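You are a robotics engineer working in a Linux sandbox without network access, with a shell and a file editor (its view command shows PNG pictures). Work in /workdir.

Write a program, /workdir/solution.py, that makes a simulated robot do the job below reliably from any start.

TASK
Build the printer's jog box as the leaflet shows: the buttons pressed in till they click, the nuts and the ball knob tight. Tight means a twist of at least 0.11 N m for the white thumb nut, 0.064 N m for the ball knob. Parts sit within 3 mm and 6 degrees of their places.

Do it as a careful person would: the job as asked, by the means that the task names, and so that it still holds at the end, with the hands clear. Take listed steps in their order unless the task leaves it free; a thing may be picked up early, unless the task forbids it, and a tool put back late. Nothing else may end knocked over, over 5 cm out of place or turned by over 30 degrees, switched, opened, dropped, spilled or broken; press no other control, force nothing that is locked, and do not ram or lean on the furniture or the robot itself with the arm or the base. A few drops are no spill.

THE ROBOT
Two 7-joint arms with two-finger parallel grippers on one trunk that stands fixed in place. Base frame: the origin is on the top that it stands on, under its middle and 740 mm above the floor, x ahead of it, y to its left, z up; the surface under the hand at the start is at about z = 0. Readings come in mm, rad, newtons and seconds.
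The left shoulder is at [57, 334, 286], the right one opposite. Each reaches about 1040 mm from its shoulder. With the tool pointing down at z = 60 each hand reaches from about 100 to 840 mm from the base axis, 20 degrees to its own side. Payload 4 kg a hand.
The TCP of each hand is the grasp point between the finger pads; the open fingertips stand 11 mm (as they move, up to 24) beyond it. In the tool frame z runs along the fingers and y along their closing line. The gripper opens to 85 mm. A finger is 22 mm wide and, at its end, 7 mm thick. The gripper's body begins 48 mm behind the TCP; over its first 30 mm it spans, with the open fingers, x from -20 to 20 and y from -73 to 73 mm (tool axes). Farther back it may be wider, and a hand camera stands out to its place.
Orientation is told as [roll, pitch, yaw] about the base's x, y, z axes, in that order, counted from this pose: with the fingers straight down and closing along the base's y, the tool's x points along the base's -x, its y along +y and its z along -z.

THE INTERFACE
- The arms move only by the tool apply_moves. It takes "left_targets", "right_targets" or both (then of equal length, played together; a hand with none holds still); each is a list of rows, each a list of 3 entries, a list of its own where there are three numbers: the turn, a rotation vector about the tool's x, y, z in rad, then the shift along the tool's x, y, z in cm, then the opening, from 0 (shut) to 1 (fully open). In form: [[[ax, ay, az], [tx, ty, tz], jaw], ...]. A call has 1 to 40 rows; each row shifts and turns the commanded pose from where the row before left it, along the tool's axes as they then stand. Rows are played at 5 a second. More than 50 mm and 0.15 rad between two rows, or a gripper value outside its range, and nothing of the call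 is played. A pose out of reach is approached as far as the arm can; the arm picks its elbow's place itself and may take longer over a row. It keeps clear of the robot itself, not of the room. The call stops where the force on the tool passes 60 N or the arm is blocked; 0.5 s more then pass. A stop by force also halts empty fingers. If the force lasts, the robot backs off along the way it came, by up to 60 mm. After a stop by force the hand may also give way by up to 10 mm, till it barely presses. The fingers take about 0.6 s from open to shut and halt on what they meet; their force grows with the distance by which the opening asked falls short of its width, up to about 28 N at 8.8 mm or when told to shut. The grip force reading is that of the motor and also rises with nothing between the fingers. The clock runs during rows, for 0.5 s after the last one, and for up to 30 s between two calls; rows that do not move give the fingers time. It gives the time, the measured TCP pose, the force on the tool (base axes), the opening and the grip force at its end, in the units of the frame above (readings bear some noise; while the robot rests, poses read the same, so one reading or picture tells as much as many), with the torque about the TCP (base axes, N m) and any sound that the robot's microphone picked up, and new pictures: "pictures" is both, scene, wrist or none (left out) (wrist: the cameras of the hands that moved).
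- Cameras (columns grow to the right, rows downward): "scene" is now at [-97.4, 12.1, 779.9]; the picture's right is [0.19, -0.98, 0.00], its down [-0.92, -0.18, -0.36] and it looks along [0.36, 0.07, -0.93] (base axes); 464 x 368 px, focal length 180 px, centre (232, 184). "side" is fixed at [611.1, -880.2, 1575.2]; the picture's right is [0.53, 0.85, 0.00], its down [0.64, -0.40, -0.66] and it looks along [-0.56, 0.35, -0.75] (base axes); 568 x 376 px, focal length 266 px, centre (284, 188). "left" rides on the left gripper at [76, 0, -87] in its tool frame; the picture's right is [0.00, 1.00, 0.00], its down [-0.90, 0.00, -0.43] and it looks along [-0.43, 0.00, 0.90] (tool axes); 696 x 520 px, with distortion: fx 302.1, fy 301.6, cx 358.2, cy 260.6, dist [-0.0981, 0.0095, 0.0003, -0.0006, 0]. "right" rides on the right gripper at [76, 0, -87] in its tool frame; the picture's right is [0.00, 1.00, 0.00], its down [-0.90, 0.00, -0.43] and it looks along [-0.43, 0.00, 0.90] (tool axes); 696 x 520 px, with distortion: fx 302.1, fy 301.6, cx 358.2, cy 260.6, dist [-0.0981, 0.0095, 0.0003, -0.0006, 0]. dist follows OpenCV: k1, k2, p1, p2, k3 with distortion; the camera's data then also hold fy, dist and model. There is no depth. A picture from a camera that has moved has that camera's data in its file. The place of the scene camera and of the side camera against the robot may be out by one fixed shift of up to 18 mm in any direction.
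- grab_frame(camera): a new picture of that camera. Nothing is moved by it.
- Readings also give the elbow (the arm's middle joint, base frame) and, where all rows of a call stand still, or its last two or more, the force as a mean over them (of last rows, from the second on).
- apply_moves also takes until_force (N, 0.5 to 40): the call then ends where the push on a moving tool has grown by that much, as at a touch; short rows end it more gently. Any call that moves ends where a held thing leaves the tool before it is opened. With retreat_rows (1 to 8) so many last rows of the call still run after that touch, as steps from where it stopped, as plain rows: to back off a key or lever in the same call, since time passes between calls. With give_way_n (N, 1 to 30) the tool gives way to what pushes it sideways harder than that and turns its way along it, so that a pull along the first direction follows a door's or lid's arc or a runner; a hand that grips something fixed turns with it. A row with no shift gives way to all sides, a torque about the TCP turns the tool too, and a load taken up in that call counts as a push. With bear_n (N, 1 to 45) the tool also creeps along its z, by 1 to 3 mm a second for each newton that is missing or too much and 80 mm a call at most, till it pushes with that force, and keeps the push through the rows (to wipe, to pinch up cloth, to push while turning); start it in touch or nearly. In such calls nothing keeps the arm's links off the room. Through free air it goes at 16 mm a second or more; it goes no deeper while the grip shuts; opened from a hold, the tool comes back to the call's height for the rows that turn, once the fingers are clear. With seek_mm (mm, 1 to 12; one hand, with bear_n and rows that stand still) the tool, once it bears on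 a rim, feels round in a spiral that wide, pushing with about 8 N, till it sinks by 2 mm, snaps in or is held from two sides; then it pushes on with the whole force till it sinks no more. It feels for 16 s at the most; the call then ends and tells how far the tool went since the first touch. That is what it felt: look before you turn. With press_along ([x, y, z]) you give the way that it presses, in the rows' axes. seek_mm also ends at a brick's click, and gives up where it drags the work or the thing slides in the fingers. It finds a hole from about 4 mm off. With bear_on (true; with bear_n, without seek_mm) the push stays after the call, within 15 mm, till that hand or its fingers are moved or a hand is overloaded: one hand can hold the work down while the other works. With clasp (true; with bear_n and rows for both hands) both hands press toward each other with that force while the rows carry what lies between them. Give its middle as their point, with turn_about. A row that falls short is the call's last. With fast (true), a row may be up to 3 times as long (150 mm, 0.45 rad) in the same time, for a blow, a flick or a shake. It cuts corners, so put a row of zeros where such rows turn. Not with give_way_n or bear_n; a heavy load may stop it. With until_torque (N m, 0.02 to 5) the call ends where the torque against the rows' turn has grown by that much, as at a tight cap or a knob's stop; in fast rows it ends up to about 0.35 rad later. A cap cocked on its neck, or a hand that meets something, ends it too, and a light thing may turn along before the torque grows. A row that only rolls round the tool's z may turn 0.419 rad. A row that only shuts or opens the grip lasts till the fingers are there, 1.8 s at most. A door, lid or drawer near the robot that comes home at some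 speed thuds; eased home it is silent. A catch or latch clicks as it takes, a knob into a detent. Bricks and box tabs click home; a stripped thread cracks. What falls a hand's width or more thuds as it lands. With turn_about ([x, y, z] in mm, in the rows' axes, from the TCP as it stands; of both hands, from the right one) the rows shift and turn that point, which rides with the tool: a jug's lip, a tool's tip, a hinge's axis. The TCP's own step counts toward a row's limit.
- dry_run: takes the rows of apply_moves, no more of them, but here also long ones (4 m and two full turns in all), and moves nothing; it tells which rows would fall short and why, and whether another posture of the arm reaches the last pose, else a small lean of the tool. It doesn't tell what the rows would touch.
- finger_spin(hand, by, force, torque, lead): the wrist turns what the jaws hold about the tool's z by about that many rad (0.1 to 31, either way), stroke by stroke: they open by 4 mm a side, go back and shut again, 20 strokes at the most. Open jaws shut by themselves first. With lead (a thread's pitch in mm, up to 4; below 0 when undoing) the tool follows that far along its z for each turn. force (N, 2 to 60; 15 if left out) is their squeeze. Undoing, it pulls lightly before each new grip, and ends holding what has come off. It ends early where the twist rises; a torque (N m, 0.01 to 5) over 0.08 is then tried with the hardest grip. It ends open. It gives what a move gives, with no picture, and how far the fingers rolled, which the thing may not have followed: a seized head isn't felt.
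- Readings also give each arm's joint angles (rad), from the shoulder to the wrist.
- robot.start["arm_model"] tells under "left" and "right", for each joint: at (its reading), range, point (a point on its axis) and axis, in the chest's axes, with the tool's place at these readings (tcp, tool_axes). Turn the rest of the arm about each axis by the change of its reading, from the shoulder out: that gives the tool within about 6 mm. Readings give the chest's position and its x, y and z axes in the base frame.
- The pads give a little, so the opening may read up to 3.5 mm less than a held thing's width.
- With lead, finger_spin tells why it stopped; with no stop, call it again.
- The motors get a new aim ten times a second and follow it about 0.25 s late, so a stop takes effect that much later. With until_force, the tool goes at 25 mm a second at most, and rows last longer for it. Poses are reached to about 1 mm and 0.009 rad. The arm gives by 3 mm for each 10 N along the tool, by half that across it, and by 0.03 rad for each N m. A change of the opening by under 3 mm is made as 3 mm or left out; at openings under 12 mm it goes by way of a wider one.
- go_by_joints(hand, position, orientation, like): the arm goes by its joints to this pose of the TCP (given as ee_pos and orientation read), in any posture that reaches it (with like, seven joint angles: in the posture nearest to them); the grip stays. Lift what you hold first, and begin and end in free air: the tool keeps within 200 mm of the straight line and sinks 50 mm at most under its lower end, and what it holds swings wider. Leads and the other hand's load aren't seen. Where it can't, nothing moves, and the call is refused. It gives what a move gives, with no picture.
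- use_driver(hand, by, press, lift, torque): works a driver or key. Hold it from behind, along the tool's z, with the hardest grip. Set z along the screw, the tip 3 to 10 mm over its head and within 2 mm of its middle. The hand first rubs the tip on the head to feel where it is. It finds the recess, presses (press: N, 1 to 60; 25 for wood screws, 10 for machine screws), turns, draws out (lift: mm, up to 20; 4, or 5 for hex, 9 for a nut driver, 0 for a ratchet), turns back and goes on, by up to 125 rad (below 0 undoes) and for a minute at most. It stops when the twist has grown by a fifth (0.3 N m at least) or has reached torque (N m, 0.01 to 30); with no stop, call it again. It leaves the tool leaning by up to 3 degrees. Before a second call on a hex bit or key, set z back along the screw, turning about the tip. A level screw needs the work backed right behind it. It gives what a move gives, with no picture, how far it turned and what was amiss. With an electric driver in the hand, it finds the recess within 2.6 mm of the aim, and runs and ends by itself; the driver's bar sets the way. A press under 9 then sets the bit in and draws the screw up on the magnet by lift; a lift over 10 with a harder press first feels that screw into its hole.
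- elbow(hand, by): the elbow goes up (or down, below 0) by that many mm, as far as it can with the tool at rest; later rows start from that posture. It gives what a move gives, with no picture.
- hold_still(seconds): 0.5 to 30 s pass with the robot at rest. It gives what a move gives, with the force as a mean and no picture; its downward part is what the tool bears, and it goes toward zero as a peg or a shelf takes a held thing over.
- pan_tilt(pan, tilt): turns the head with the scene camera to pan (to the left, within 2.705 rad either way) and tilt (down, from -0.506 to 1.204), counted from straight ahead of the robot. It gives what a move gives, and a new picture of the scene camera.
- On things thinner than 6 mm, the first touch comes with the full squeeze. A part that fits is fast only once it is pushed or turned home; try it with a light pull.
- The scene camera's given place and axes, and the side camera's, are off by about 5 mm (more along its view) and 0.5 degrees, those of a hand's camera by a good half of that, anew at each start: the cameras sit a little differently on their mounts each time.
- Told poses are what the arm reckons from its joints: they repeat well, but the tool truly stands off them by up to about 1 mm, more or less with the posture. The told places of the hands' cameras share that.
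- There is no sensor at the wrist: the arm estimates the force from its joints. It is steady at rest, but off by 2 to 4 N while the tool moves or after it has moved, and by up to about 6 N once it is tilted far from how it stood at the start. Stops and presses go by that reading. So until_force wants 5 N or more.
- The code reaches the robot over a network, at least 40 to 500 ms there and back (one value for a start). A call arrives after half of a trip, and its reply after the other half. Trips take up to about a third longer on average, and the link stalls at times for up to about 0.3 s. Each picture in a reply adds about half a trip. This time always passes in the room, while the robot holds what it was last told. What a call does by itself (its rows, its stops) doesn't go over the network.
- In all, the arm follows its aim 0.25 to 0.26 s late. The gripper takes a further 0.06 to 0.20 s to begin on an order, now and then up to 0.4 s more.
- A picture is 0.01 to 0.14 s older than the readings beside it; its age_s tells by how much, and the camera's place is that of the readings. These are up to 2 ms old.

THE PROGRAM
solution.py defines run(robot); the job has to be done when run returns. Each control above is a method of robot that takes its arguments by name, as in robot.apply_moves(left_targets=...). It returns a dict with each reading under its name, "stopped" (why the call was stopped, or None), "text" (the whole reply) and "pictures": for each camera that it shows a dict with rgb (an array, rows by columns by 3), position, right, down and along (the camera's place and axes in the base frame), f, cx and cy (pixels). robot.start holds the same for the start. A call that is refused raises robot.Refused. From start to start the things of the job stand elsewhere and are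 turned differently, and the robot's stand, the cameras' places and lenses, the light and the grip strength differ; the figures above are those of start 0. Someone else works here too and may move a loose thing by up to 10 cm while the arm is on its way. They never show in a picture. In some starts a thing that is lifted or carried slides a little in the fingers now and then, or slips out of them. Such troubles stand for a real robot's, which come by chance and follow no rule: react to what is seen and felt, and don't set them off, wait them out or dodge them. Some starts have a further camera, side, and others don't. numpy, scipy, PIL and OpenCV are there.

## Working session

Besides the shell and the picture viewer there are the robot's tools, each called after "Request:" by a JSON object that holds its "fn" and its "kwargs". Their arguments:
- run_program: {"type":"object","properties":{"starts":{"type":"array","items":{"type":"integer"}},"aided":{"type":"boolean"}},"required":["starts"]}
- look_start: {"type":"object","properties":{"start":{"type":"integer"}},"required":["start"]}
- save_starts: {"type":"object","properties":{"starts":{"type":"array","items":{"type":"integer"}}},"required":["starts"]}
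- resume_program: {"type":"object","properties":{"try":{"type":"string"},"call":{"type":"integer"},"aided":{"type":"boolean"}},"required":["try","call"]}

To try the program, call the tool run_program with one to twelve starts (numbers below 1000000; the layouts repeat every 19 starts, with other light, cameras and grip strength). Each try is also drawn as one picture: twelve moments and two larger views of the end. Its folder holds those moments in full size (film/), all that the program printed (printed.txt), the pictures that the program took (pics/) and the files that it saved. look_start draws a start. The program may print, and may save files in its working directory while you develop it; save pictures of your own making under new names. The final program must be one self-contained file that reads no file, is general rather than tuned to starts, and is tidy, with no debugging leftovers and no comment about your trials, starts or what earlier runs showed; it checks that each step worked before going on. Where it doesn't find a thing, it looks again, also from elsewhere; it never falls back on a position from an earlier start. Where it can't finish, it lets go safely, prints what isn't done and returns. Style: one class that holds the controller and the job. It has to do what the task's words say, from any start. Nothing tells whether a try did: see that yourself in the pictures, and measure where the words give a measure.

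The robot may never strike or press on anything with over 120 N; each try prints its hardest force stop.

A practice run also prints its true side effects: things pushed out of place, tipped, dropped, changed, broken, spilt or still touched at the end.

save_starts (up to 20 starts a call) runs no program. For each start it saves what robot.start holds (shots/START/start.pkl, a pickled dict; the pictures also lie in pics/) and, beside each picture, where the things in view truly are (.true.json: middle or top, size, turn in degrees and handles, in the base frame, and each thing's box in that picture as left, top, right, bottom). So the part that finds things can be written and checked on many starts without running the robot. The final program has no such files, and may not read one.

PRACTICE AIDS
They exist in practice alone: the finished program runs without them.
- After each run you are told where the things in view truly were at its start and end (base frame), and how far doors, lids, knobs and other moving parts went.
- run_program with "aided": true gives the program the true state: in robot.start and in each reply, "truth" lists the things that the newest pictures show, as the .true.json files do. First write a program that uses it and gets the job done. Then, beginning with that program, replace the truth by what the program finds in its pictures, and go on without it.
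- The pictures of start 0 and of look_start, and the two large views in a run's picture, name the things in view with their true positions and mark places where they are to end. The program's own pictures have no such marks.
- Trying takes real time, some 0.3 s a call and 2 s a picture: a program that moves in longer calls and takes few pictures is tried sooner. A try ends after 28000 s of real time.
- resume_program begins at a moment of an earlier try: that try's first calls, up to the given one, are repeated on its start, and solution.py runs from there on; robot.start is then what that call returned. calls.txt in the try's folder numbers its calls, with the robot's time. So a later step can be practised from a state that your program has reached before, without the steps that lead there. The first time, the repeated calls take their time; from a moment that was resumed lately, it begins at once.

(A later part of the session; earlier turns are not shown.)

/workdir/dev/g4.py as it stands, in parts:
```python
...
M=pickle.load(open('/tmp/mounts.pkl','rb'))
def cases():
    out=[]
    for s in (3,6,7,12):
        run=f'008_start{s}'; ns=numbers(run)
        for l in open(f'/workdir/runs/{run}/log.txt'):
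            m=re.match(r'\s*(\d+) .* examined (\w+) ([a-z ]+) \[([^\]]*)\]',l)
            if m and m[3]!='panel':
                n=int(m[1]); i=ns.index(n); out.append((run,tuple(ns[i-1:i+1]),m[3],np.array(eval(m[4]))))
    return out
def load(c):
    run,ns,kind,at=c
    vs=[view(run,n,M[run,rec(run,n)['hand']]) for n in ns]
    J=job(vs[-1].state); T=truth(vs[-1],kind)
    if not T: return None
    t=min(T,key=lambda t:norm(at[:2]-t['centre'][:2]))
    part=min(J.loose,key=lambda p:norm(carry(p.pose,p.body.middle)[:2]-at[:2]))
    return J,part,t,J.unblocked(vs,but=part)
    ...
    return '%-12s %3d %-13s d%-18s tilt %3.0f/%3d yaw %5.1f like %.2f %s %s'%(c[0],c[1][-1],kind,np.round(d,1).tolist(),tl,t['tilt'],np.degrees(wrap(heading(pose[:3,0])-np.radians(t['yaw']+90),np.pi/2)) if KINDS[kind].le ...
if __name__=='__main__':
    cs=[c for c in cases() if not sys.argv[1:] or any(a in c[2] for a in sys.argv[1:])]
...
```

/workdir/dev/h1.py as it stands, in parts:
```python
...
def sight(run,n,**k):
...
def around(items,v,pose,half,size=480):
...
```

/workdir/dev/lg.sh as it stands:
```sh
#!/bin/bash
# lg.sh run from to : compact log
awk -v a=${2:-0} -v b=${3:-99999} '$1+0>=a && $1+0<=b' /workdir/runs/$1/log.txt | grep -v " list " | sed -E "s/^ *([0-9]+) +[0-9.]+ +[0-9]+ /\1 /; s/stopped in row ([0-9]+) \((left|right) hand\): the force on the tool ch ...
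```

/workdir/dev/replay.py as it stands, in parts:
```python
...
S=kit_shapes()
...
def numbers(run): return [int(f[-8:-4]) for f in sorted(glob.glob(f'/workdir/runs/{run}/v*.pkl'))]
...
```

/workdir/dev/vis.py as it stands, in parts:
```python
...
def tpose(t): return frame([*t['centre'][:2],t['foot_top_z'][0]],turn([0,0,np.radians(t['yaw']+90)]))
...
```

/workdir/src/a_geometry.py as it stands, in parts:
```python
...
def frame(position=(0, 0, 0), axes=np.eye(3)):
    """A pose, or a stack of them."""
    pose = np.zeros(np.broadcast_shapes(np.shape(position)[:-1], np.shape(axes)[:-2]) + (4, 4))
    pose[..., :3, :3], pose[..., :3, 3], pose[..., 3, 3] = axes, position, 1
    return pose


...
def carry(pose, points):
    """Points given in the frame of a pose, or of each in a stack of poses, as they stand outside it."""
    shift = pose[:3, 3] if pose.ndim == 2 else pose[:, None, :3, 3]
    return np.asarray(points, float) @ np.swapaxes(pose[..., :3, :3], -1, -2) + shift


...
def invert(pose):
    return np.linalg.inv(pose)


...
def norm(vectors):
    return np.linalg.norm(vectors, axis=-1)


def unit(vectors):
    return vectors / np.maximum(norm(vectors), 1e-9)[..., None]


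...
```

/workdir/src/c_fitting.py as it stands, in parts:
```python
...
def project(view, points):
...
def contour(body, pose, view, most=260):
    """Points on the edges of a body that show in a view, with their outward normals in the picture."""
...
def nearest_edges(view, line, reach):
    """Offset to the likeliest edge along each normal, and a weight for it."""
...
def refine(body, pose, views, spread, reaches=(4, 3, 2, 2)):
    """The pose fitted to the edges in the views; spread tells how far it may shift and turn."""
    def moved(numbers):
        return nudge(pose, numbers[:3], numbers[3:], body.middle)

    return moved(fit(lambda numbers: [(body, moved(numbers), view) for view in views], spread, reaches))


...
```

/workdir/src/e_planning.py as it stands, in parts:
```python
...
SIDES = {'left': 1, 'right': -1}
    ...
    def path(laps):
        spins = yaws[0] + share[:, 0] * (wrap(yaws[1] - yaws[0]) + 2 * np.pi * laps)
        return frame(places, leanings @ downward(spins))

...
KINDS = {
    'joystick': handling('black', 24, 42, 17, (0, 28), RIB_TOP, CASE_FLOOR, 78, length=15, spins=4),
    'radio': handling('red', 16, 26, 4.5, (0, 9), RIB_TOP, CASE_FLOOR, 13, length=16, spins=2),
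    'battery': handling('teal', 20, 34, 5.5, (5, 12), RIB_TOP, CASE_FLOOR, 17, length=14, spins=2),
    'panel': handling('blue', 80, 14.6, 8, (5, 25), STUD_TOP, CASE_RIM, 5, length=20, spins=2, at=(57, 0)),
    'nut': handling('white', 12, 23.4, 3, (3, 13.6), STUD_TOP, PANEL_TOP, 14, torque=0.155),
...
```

View /tmp/a.png

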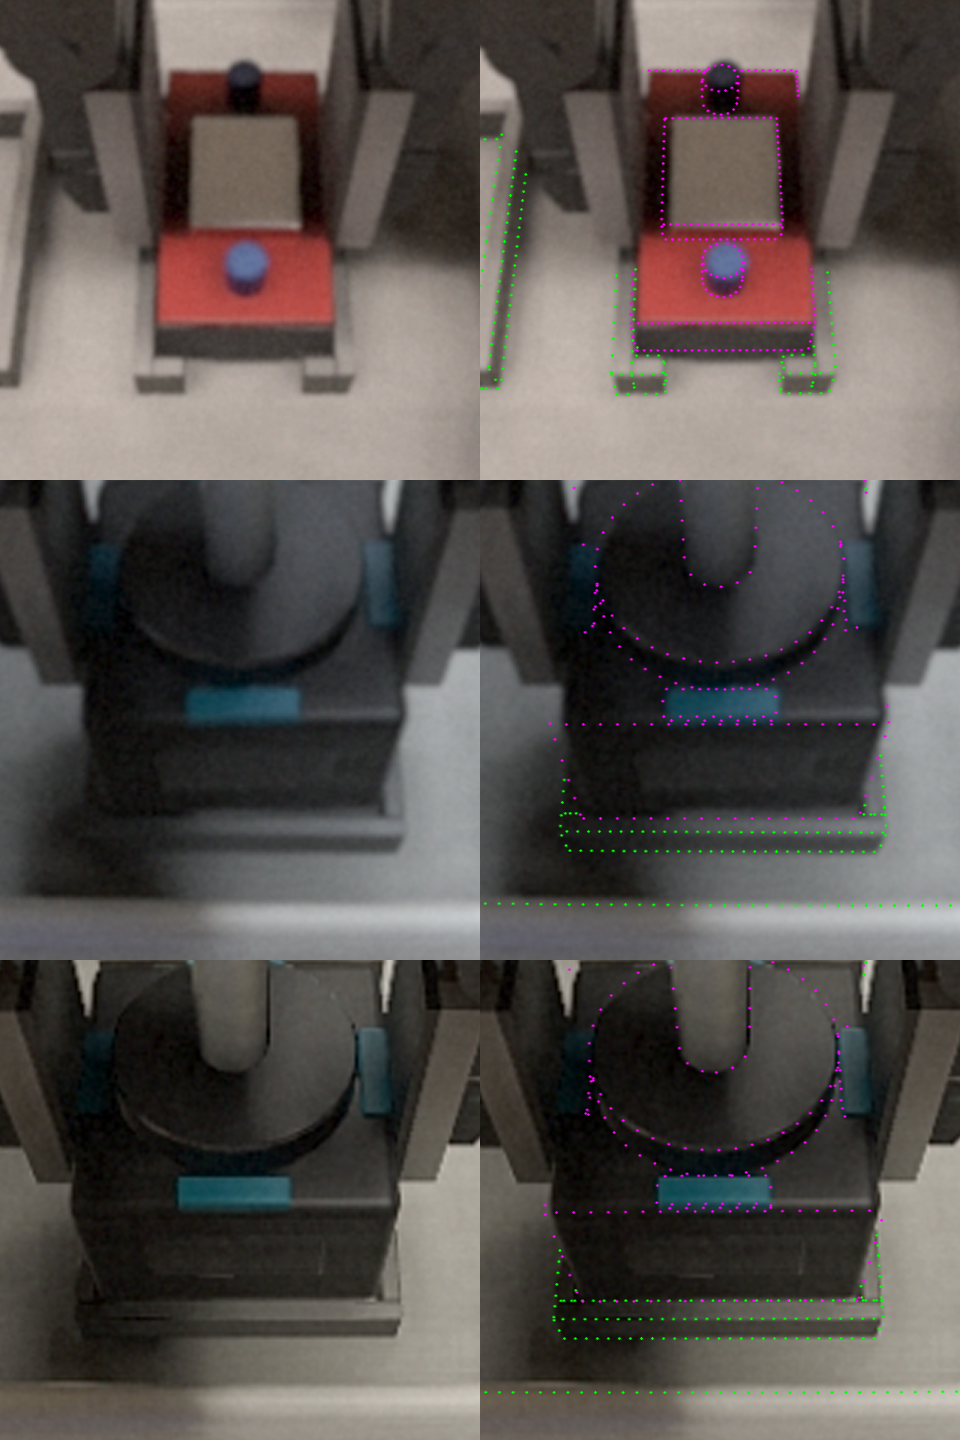

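```bash
cd /workdir; cat > dev/h2.py <<'E'
"""per-edge residuals of the part models over all upright close views"""
from g4 import *
def cases2():
    out=cases()
    for run in sorted(os.path.basename(r) for r in glob.glob('/workdir/runs/01*')):
        ns=numbers(run)
        for h in SIDES: M[run,h]=None
        for l in open(f'/workdir/runs/{run}/log.txt'):
            m=re.match(r'\s*(\d+) .* examined True ([a-z ]+) \[([^\]]*)\]',l)
            if m: n=int(m[1]); i=ns.index(n); out.append((run,tuple(ns[i-1:i+1]),m[2],np.array(eval(m[3]))))
    return out
def prep(c):
    r=load(c)
    if not r or r[2]['tilt']>0: return None
    J,part,t,vs=r; b=S[c[2]]; p=tpose(t)
    if c[2]=='panel': p=frame(p[:3,3])
    p=refine(b,p,vs,[2,2,0.0,0,0,0.05]); free=refine(b,p,vs,[2,2,2,0,0,0.05])
    rows=[]
    for v in vs:
        l=contour(b,p,v,600); miss,w=nearest_edges(v,l,3)
        for q,px,nm,mi,ww,o in zip(l.points,l.pixels,l.normal,miss,w,l.outer):
            if ww<0.5: continue
            if KINDS[c[2]].length:
                ks=[k for k in (0,1) if np.isclose(abs(q[k]),abs(b.corners[:,k]),atol=1e-3).any()]
                if len(ks)!=1: continue
                k=ks[0]; d=np.eye(3)[k]*np.sign(q[k]); key=('xy'[k],round(abs(q[k]),1),round(q[2],1))
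            else:
                d=unit(q*[1,1,0]); zs=np.unique(b.corners[:,2].round(1)); r=norm(q[:2])
                key=('r',round(r*2+0.1)/2,round(q[2],1) if np.isclose(q[2],zs,atol=0.06).any() else 'side')
            rows.append((key,[(project(v,carry(p,(q+e)[None]))[0]-px)@nm for e in (d,Z)]+[mi]))
    return (free-p)[2,3],rows
if __name__=='__main__':
  cs=cases2()
  for kind in sys.argv[1:]:
    rs=[r for r in Pool(2).map(prep,[c for c in cs if c[2].endswith(kind) and (kind!='button' or c[2][:4]!='stop')][:24]) if r]; res={}
    print(kind,len(rs),'free dz %.2f +- %.2f'%(np.mean([r[0] for r in rs]),np.std([r[0] for r in rs])))
    for _,rows in rs:
        for k,r in rows: res.setdefault(k,[]).append(r)
    for k,r in sorted(res.items(),key=str):
        r=np.array(r)
        if len(r)<60: continue
        wt=np.ones(len(r))
        for _ in range(6):
            H=r[:,:2].T*wt@r[:,:2]+3*np.eye(2); x=np.linalg.solve(H,r[:,:2].T@(wt*r[:,2])); e=r[:,2]-r[:,:2]@x; wt=1/(1+(e/0.8)**2)**2
        print('  ',*k,'n',len(r),'dout,dz',np.round(x,2),'mad %.2f'%np.median(abs(e)),'corr %.2f'%(H[0,1]/np.sqrt(H[0,0]*H[1,1])))
E
python dev/h2.py radio joystick battery panel button "stop button" nut collar
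```

```text
radio 11 free dz 0.45 +- 0.57
   x 10.0 13.0 n 721 dout,dz [-0.02  0.12] mad 0.37 corr 0.11
   x 10.0 9.0 n 339 dout,dz [-0.15  0.64] mad 0.41 corr -0.79
   x 24.0 0.0 n 463 dout,dz [-0.25 -0.18] mad 0.21 corr -0.88
   x 24.0 9.0 n 1025 dout,dz [-0.32  0.15] mad 0.49 corr -0.00
   y 13.0 0.0 n 964 dout,dz [-0.2  -0.26] mad 0.24 corr -0.85
   y 13.0 9.0 n 1892 dout,dz [-0.34 -0.12] mad 0.41 corr -0.05
   y 8.8 13.0 n 806 dout,dz [-0.67 -0.22] mad 0.47 corr -0.04
   y 8.8 9.0 n 388 dout,dz [-1.19  0.15] mad 0.29 corr -0.83
joystick 8 free dz -0.10 +- 0.39
   x 16.5 29.0 n 190 dout,dz [0.01 0.17] mad 0.26 corr -0.60
   x 20.5 28.0 n 156 dout,dz [-0.07 -0.02] mad 0.37 corr -0.82
   x 20.5 29.0 n 298 dout,dz [ 0.04 -0.69] mad 0.31 corr -0.08
   x 21.0 0.0 n 428 dout,dz [-0.16  1.15] mad 0.45 corr -0.87
   x 21.0 28.0 n 827 dout,dz [-0.66 -0.47] mad 0.54 corr -0.13
   x 7.0 28.0 n 88 dout,dz [-0.26  0.41] mad 0.48 corr -0.83
   x 7.0 29.0 n 149 dout,dz [ 0.07 -0.11] mad 0.33 corr -0.09
   y 16.5 29.0 n 188 dout,dz [0.02 0.24] mad 0.29 corr -0.69
   y 20.5 28.0 n 160 dout,dz [-0.08 -0.06] mad 0.30 corr -0.87
   y 20.5 29.0 n 286 dout,dz [ 0.08 -0.72] mad 0.37 corr -0.22
   y 21.0 0.0 n 444 dout,dz [-0.27  1.1 ] mad 0.46 corr -0.90
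   y 21.0 28.0 n 820 dout,dz [-0.71 -0.48] mad 0.51 corr -0.13
   y 7.0 28.0 n 87 dout,dz [-0.44  0.16] mad 0.34 corr -0.87
   y 7.0 29.0 n 155 dout,dz [ 0.12 -0.09] mad 0.41 corr -0.03
battery 13 free dz -0.11 +- 0.40
   x 21.1 16.0 n 101 dout,dz [0.21 0.01] mad 0.27 corr 0.97
   x 22.5 14.2 n 222 dout,dz [-0.21  0.23] mad 0.27 corr 0.94
   x 22.5 2.8 n 216 dout,dz [-0.48 -0.61] mad 0.31 corr -0.92
   x 23.0 5.0 n 65 dout,dz [-0.87  0.17] mad 0.20 corr -0.33
   y 0.0 12.0 n 131 dout,dz [ 0.   -0.29] mad 0.96 corr 0.00
   y 0.5 14.2 n 160 dout,dz [0.28 0.22] mad 0.21 corr -0.94
   y 1.9 16.0 n 212 dout,dz [-0.06  0.1 ] mad 0.26 corr -0.99
   y 15.1 16.0 n 196 dout,dz [0.08 0.05] mad 0.25 corr 0.99
   y 16.5 14.2 n 254 dout,dz [-0.3   0.59] mad 0.20 corr 0.95
   y 16.5 2.8 n 274 dout,dz [-0.48 -0.65] mad 0.26 corr -0.92
   y 17.0 12.0 n 80 dout,dz [-0.14  0.3 ] mad 0.42 corr 0.74
   y 17.0 5.0 n 275 dout,dz [-0.33  0.1 ] mad 0.92 corr -0.63
panel 11 free dz -0.38 +- 0.27
   x 49.8 25.0 n 371 dout,dz [-0.7  -1.83] mad 0.46 corr 0.49
   x 49.8 5.0 n 307 dout,dz [-1.55  0.83] mad 0.22 corr 0.72
   x 64.2 25.0 n 456 dout,dz [-1.67 -0.59] mad 0.26 corr 0.08
   x 64.2 5.0 n 148 dout,dz [ 0.6  -0.02] mad 0.16 corr -0.88
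   x 65.0 0.0 n 891 dout,dz [-0.32 -0.24] mad 0.30 corr -0.86
   x 65.0 5.0 n 2840 dout,dz [-0.01 -0.19] mad 0.17 corr 0.22
   y 110.0 0.0 n 836 dout,dz [-0.19  1.69] mad 0.17 corr -0.80
   y 110.0 5.0 n 1919 dout,dz [ 0.05 -0.4 ] mad 0.18 corr 0.39
   y 29.0 25.0 n 164 dout,dz [ 0.36 -0.73] mad 0.23 corr -0.34
   y 29.0 5.0 n 111 dout,dz [0.3  0.14] mad 0.23 corr -0.87
button 22 free dz 0.32 +- 0.56
   r 10.0 side n 116 dout,dz [ 0.05 -0.  ] mad 0.78 corr -0.00
   r 10.0 23.3 n 1235 dout,dz [0.09 0.65] mad 0.37 corr -0.86
   r 10.0 27.0 n 2415 dout,dz [-0.04  0.24] mad 0.53 corr -0.12
   r 11.5 side n 500 dout,dz [ 0.07 -0.  ] mad 0.40 corr -0.00
   r 11.5 0.0 n 1300 dout,dz [0.1 0.7] mad 0.34 corr -0.85
   r 14.0 side n 281 dout,dz [-0.2 -0. ] mad 0.38 corr -0.00
   r 14.0 18.5 n 1111 dout,dz [-0.41 -0.47] mad 0.58 corr -0.79
   r 14.0 23.3 n 3280 dout,dz [ 0.03 -0.25] mad 0.35 corr 0.06
stop button 4 free dz -0.08 +- 0.13
   r 11.5 side n 68 dout,dz [0.18 0.  ] mad 0.38 corr -0.00
   r 11.5 0.0 n 239 dout,dz [-0.02  1.07] mad 0.25 corr -0.83
   r 14.0 18.5 n 304 dout,dz [-0.4   0.04] mad 0.39 corr -0.84
   r 14.0 23.3 n 254 dout,dz [-0.04  0.84] mad 0.32 corr -0.86
   r 15.5 side n 90 dout,dz [-0.18  0.  ] mad 0.23 corr -0.00
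   r 15.5 29.0 n 361 dout,dz [-0.25 -0.03] mad 0.36 corr -0.80
   r 15.5 37.5 n 793 dout,dz [-0.04 -0.4 ] mad 0.43 corr 0.15
nut 4 free dz -0.06 +- 0.15
   r 11.5 side n 101 dout,dz [ 0.22 -0.  ] mad 0.43 corr -0.00
   r 11.5 13.6 n 625 dout,dz [ 0.36 -0.61] mad 0.42 corr 0.05
   r 11.5 2.6 n 255 dout,dz [0.11 0.26] mad 0.52 corr -0.81
   r 6.0 14.2 n 325 dout,dz [-0.12  0.21] mad 0.27 corr 0.04
collar 3 free dz -0.06 +- 0.30
   r 16.0 0.0 n 281 dout,dz [-0.21  0.23] mad 0.17 corr -0.83
   r 16.0 8.0 n 616 dout,dz [ 0.01 -0.19] mad 0.30 corr 0.17
   r 5.0 12.0 n 202 dout,dz [ 0.07 -0.45] mad 0.47 corr -0.24
```

```bash
cd /workdir; dev/lg.sh 010_start0 180 310 | grep -E "grasp|case|held|uf6|SETB"; rm -f /tmp/a.png; python dev/h1.py 010_start0:197 010_start0:206 010_start15:237 >/dev/null
```

```text
184 l grasp lean 0 rel 0 open 28.6
194 l grasped panel [407.0,350.4,32.3] tilt 0 yaw 0.2 | TRUE d[-2.0,0.4,-15.7] tilt 0 yaw 0.0 z[35.0,60.0] w 14.8
197 l case [340.09,100.66,8.07] moved [0.02,0.81]  0.2 | TRUE d[0.1,0.7,0.5] tilt 0 yaw 0.0 z[8.0,65.0]
197 l held panel [311.9,97.7,113.8] tilt 0 yaw 0.1 | TRUE d[-1.1,-2.3,6.8] tilt 2 yaw 0.0 z[91.0,122.0] slid [-2.17,-0.06,-0.01] [1.0,-4.0,-5.0]
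205 l mv 12 uf6 [397.1,104.3,93.0] [0.0,0.0,-1.566] F [0.7,0.1,2.0] w 15.2 STOP8 
206 l SETBACK RuntimeError: the case is not where it was
209 l mv 10 uf6 [468.4,351.3,58.7] [0.003,0.005,-1.585] F [0.2,2.2,4.3] w 14.8 STOP5 
219 l grasp lean 2 rel 0 open 28.6
229 l grasped panel [413.4,352.2,32.0] tilt 0 yaw -0.7 | TRUE d[-1.6,0.2,-15.0] tilt 0 yaw -1.0 z[34.0,60.0] w 14.8
232 l SETBACK RuntimeError: the case is not where it was
235 l mv 9 uf6 [467.0,349.4,51.9] [0.002,0.0,-1.576] F [-0.7,0.3,1.2] w 14.8 STOP9 
245 l grasp lean 0 rel 0 open 28.6
255 l grasped panel [411.4,349.2,32.0] tilt 0 yaw -0.2 | TRUE d[-2.6,0.2,-16.0] tilt 0 yaw 0.0 z[35.0,60.0] w 14.8
258 l case [340.29,100.76,8.03] moved [0.2,0.1]  0.3 | TRUE d[0.3,-2.2,0.5] tilt 0 yaw 1.0 z[8.0,65.0]
258 l held panel [313.8,100.2,113.1] tilt 0 yaw 0.4 | TRUE d[0.8,0.2,0.1] tilt 0 yaw 0.0 z[100.0,127.0] slid [0.43,1.94,0.08] [-7.0,4.0,-1.0]
266 l mv 13 uf6 [395.3,99.6,95.3] [-0.014,-0.012,-1.567] F [1.5,0.5,2.0] w 14.8 STOP7 
267 l SETBACK RuntimeError: the case is not where it was
270 l mv 10 uf6 [464.3,349.4,51.6] [0.0,0.0,-1.578] F [-0.9,0.6,2.7] w 14.8 STOP10 
280 l grasp lean 0 rel 0 open 28.6
288 l grasped panel [409.6,349.9,32.1] tilt 0 yaw -0.3 | TRUE d[-2.4,0.9,-15.9] tilt 0 yaw 0.0 z[35.0,61.0] w 14.8
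291 l case [340.2,100.43,7.97] moved [-0.08,-0.33]  0.4 | TRUE d[0.2,-2.6,0.5] tilt 0 yaw 1.0 z[8.0,65.0]
291 l held panel [314.2,100.0,113.3] tilt 0 yaw 0.3 | TRUE d[0.2,-0.0,-0.7] tilt 0 yaw 0.0 z[101.0,127.0] slid [-0.3,1.38,0.01] [-1.0,-3.0,-0.0]
299 l mv 13 uf6 [395.9,101.1,96.7] [0.004,0.002,-1.567] F [0.3,-0.4,1.8] w 14.8 STOP5 
300 l SETBACK RuntimeError: the case is not where it was
303 l mv 9 uf6 [464.5,350.0,51.7] [-0.005,0.004,-1.571] F [1.7,1.2,2.3] w 14.8 STOP9 
```

View /tmp/a.png

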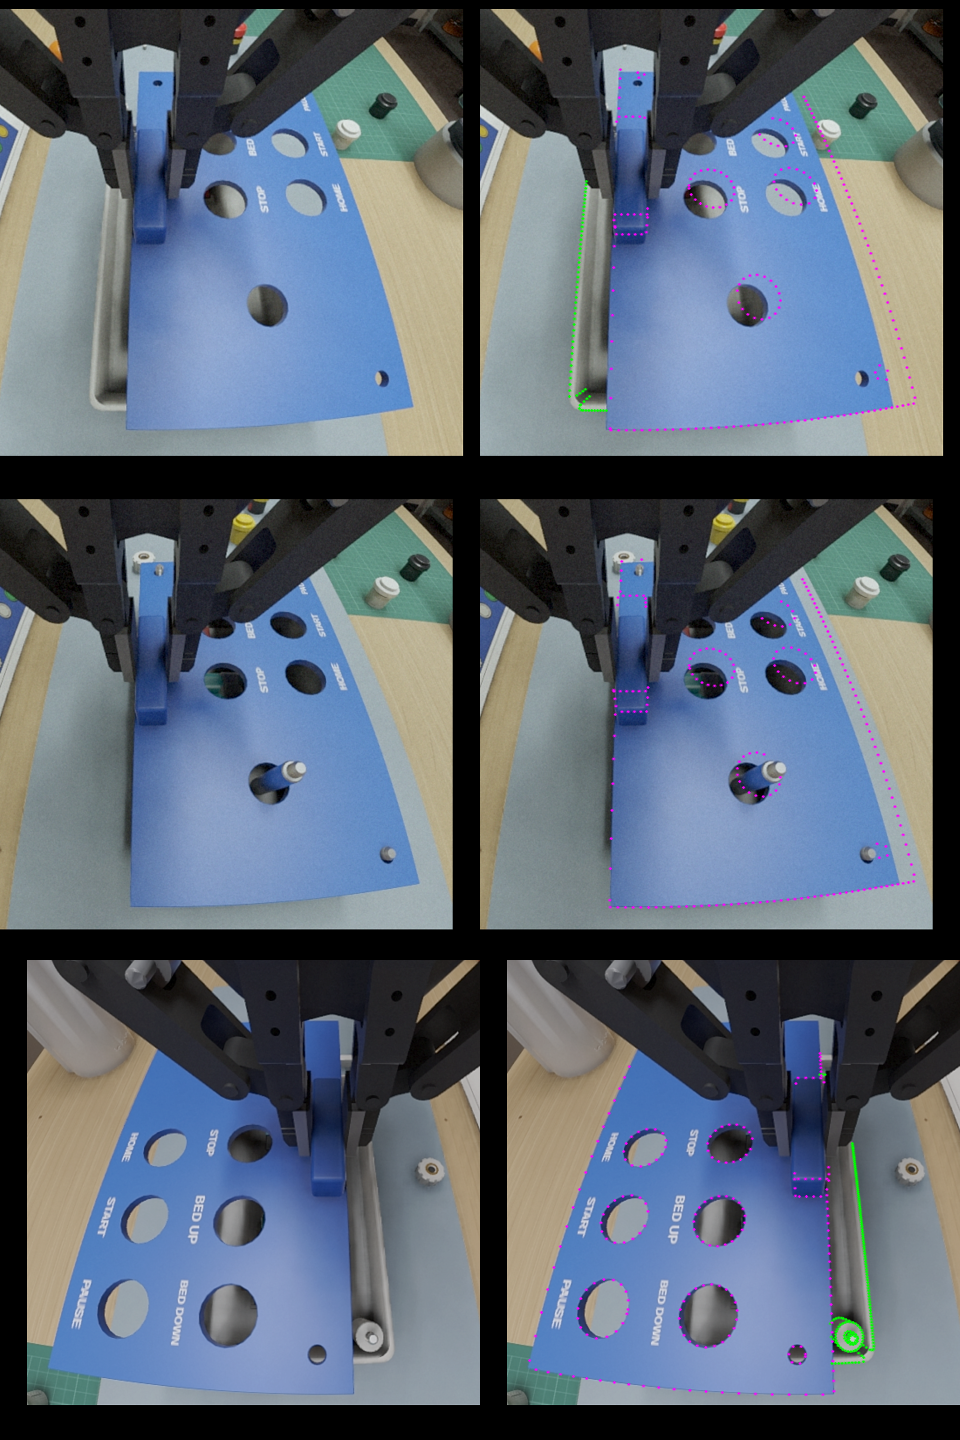

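```bash
cd /workdir; cat > dev/h3.py <<'E'
from h1 import *
rows=[]
for a in sys.argv[1:]:
    run,n=a.split(':'); J,v,c,got=sight(run,int(n)); it=got['items']; T=v.tool; p=it[-1][1]
    front=frame(p[:3,3]+T[:3,0]*max(abs(carry(frame(axes=invert(T)[:3,:3]@p[:3,:3]),J.held.body.corners)[:,0])))
    rows.append(around(it,v,front,16,400))
cv2.imwrite('/tmp/a.png',np.vstack([np.hstack(rows[i:i+2]) for i in range(0,len(rows),2)])[...,::-1])
E
rm -f /tmp/a.png; python dev/h3.py 010_start2:90 010_start2:93 010_start2:97 010_start15:98 010_start0:97 010_start2:159
```

```text
(no output)
```

View /tmp/a.png

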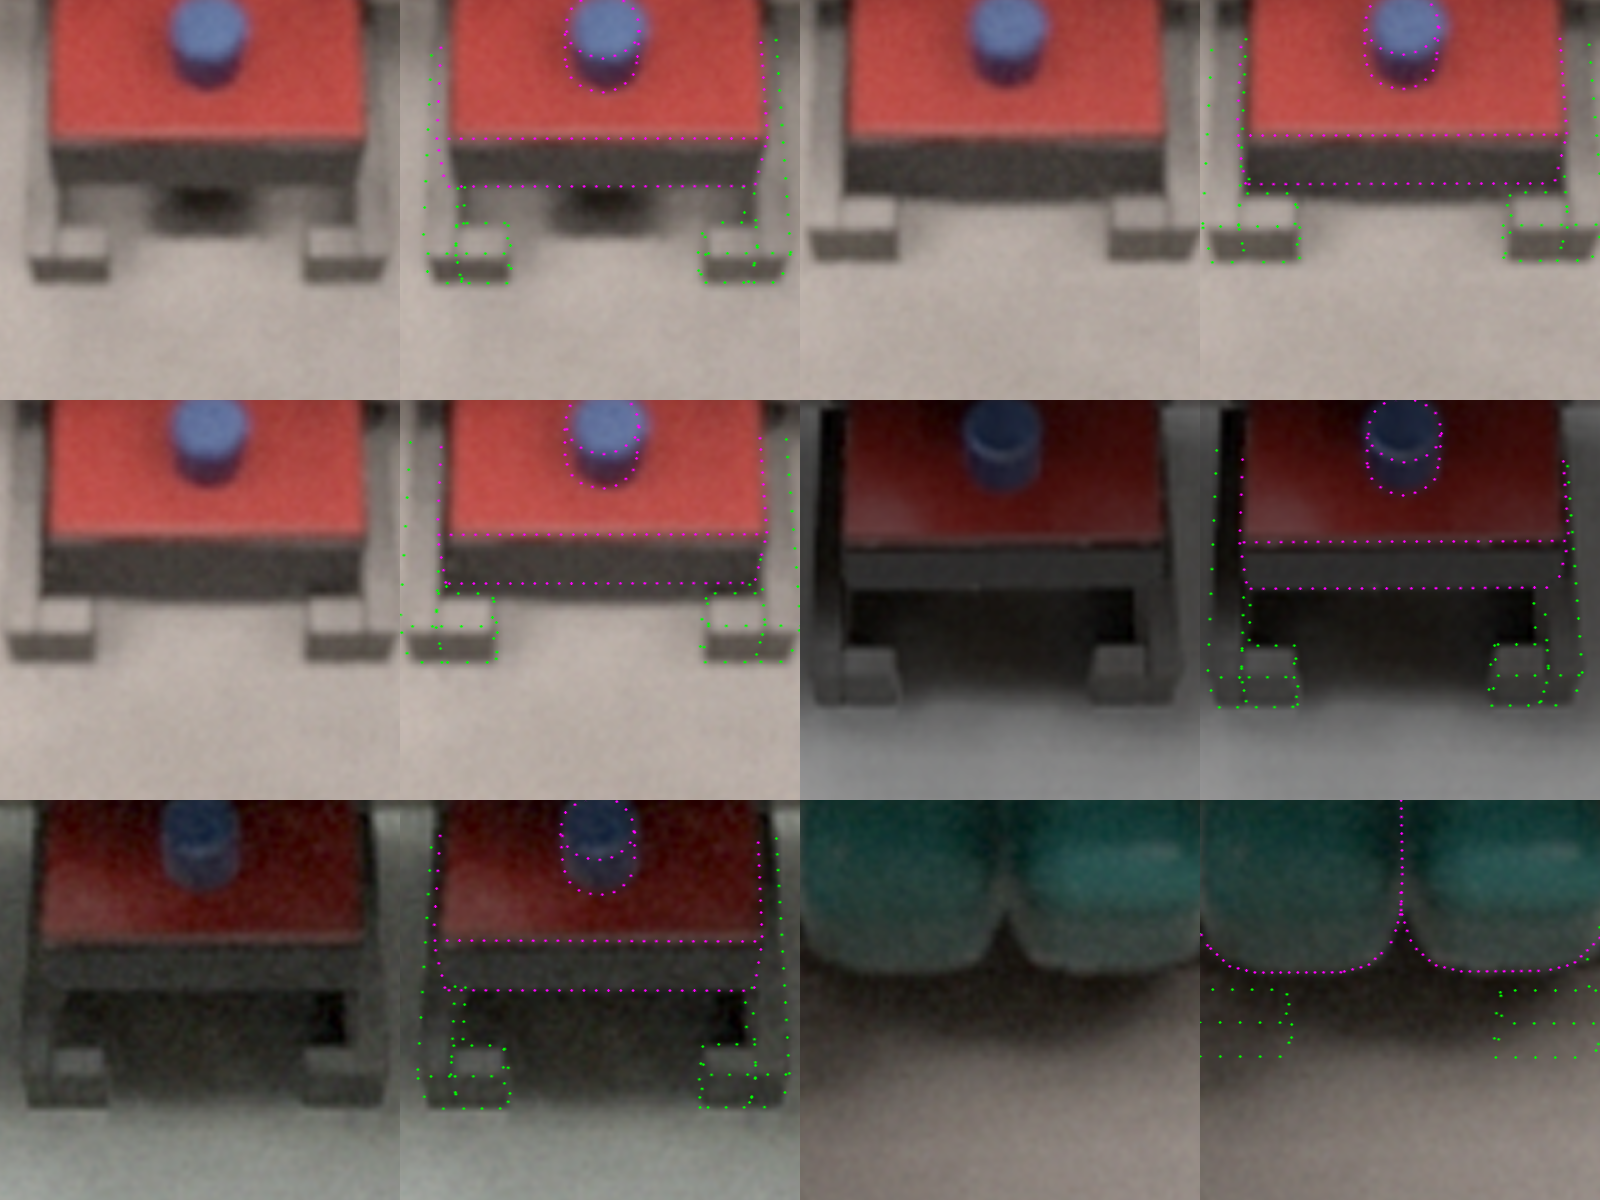

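```bash
cd /workdir && wc -l src/*.py && ls dev runs
```

```text
  198 src/a_geometry.py
  131 src/b_parts.py
  228 src/c_fitting.py
  145 src/d_finding.py
  205 src/e_planning.py
  588 src/f_job.py
 1495 total
dev:
base.py
build.py
c1.py
c2.py
c3.py
c4.py
d1.py
d2.py
d3.py
d4.py
e1.py
e2.py
e3.py
e4.py
e5.py
e6.py
f1.py
g1.py
g2.py
g3.py
g4.py
g5.py
g6.py
g7.py
g8.py
h1.py
h2.py
h3.py
hook.py
lg.sh
m1.py
m2.py
m3.py
m4.py
mont.py
replay.py
v0.py
vis.py

runs:
002_start0
003_start0
004_start0
005_start0
006_start0
007_start1
007_start2
007_start3
007_start4
007_start5
007_start6
007_start7
007_start8
008_start12
008_start3
008_start6
008_start7
010_start0
010_start15
010_start17
010_start2
```

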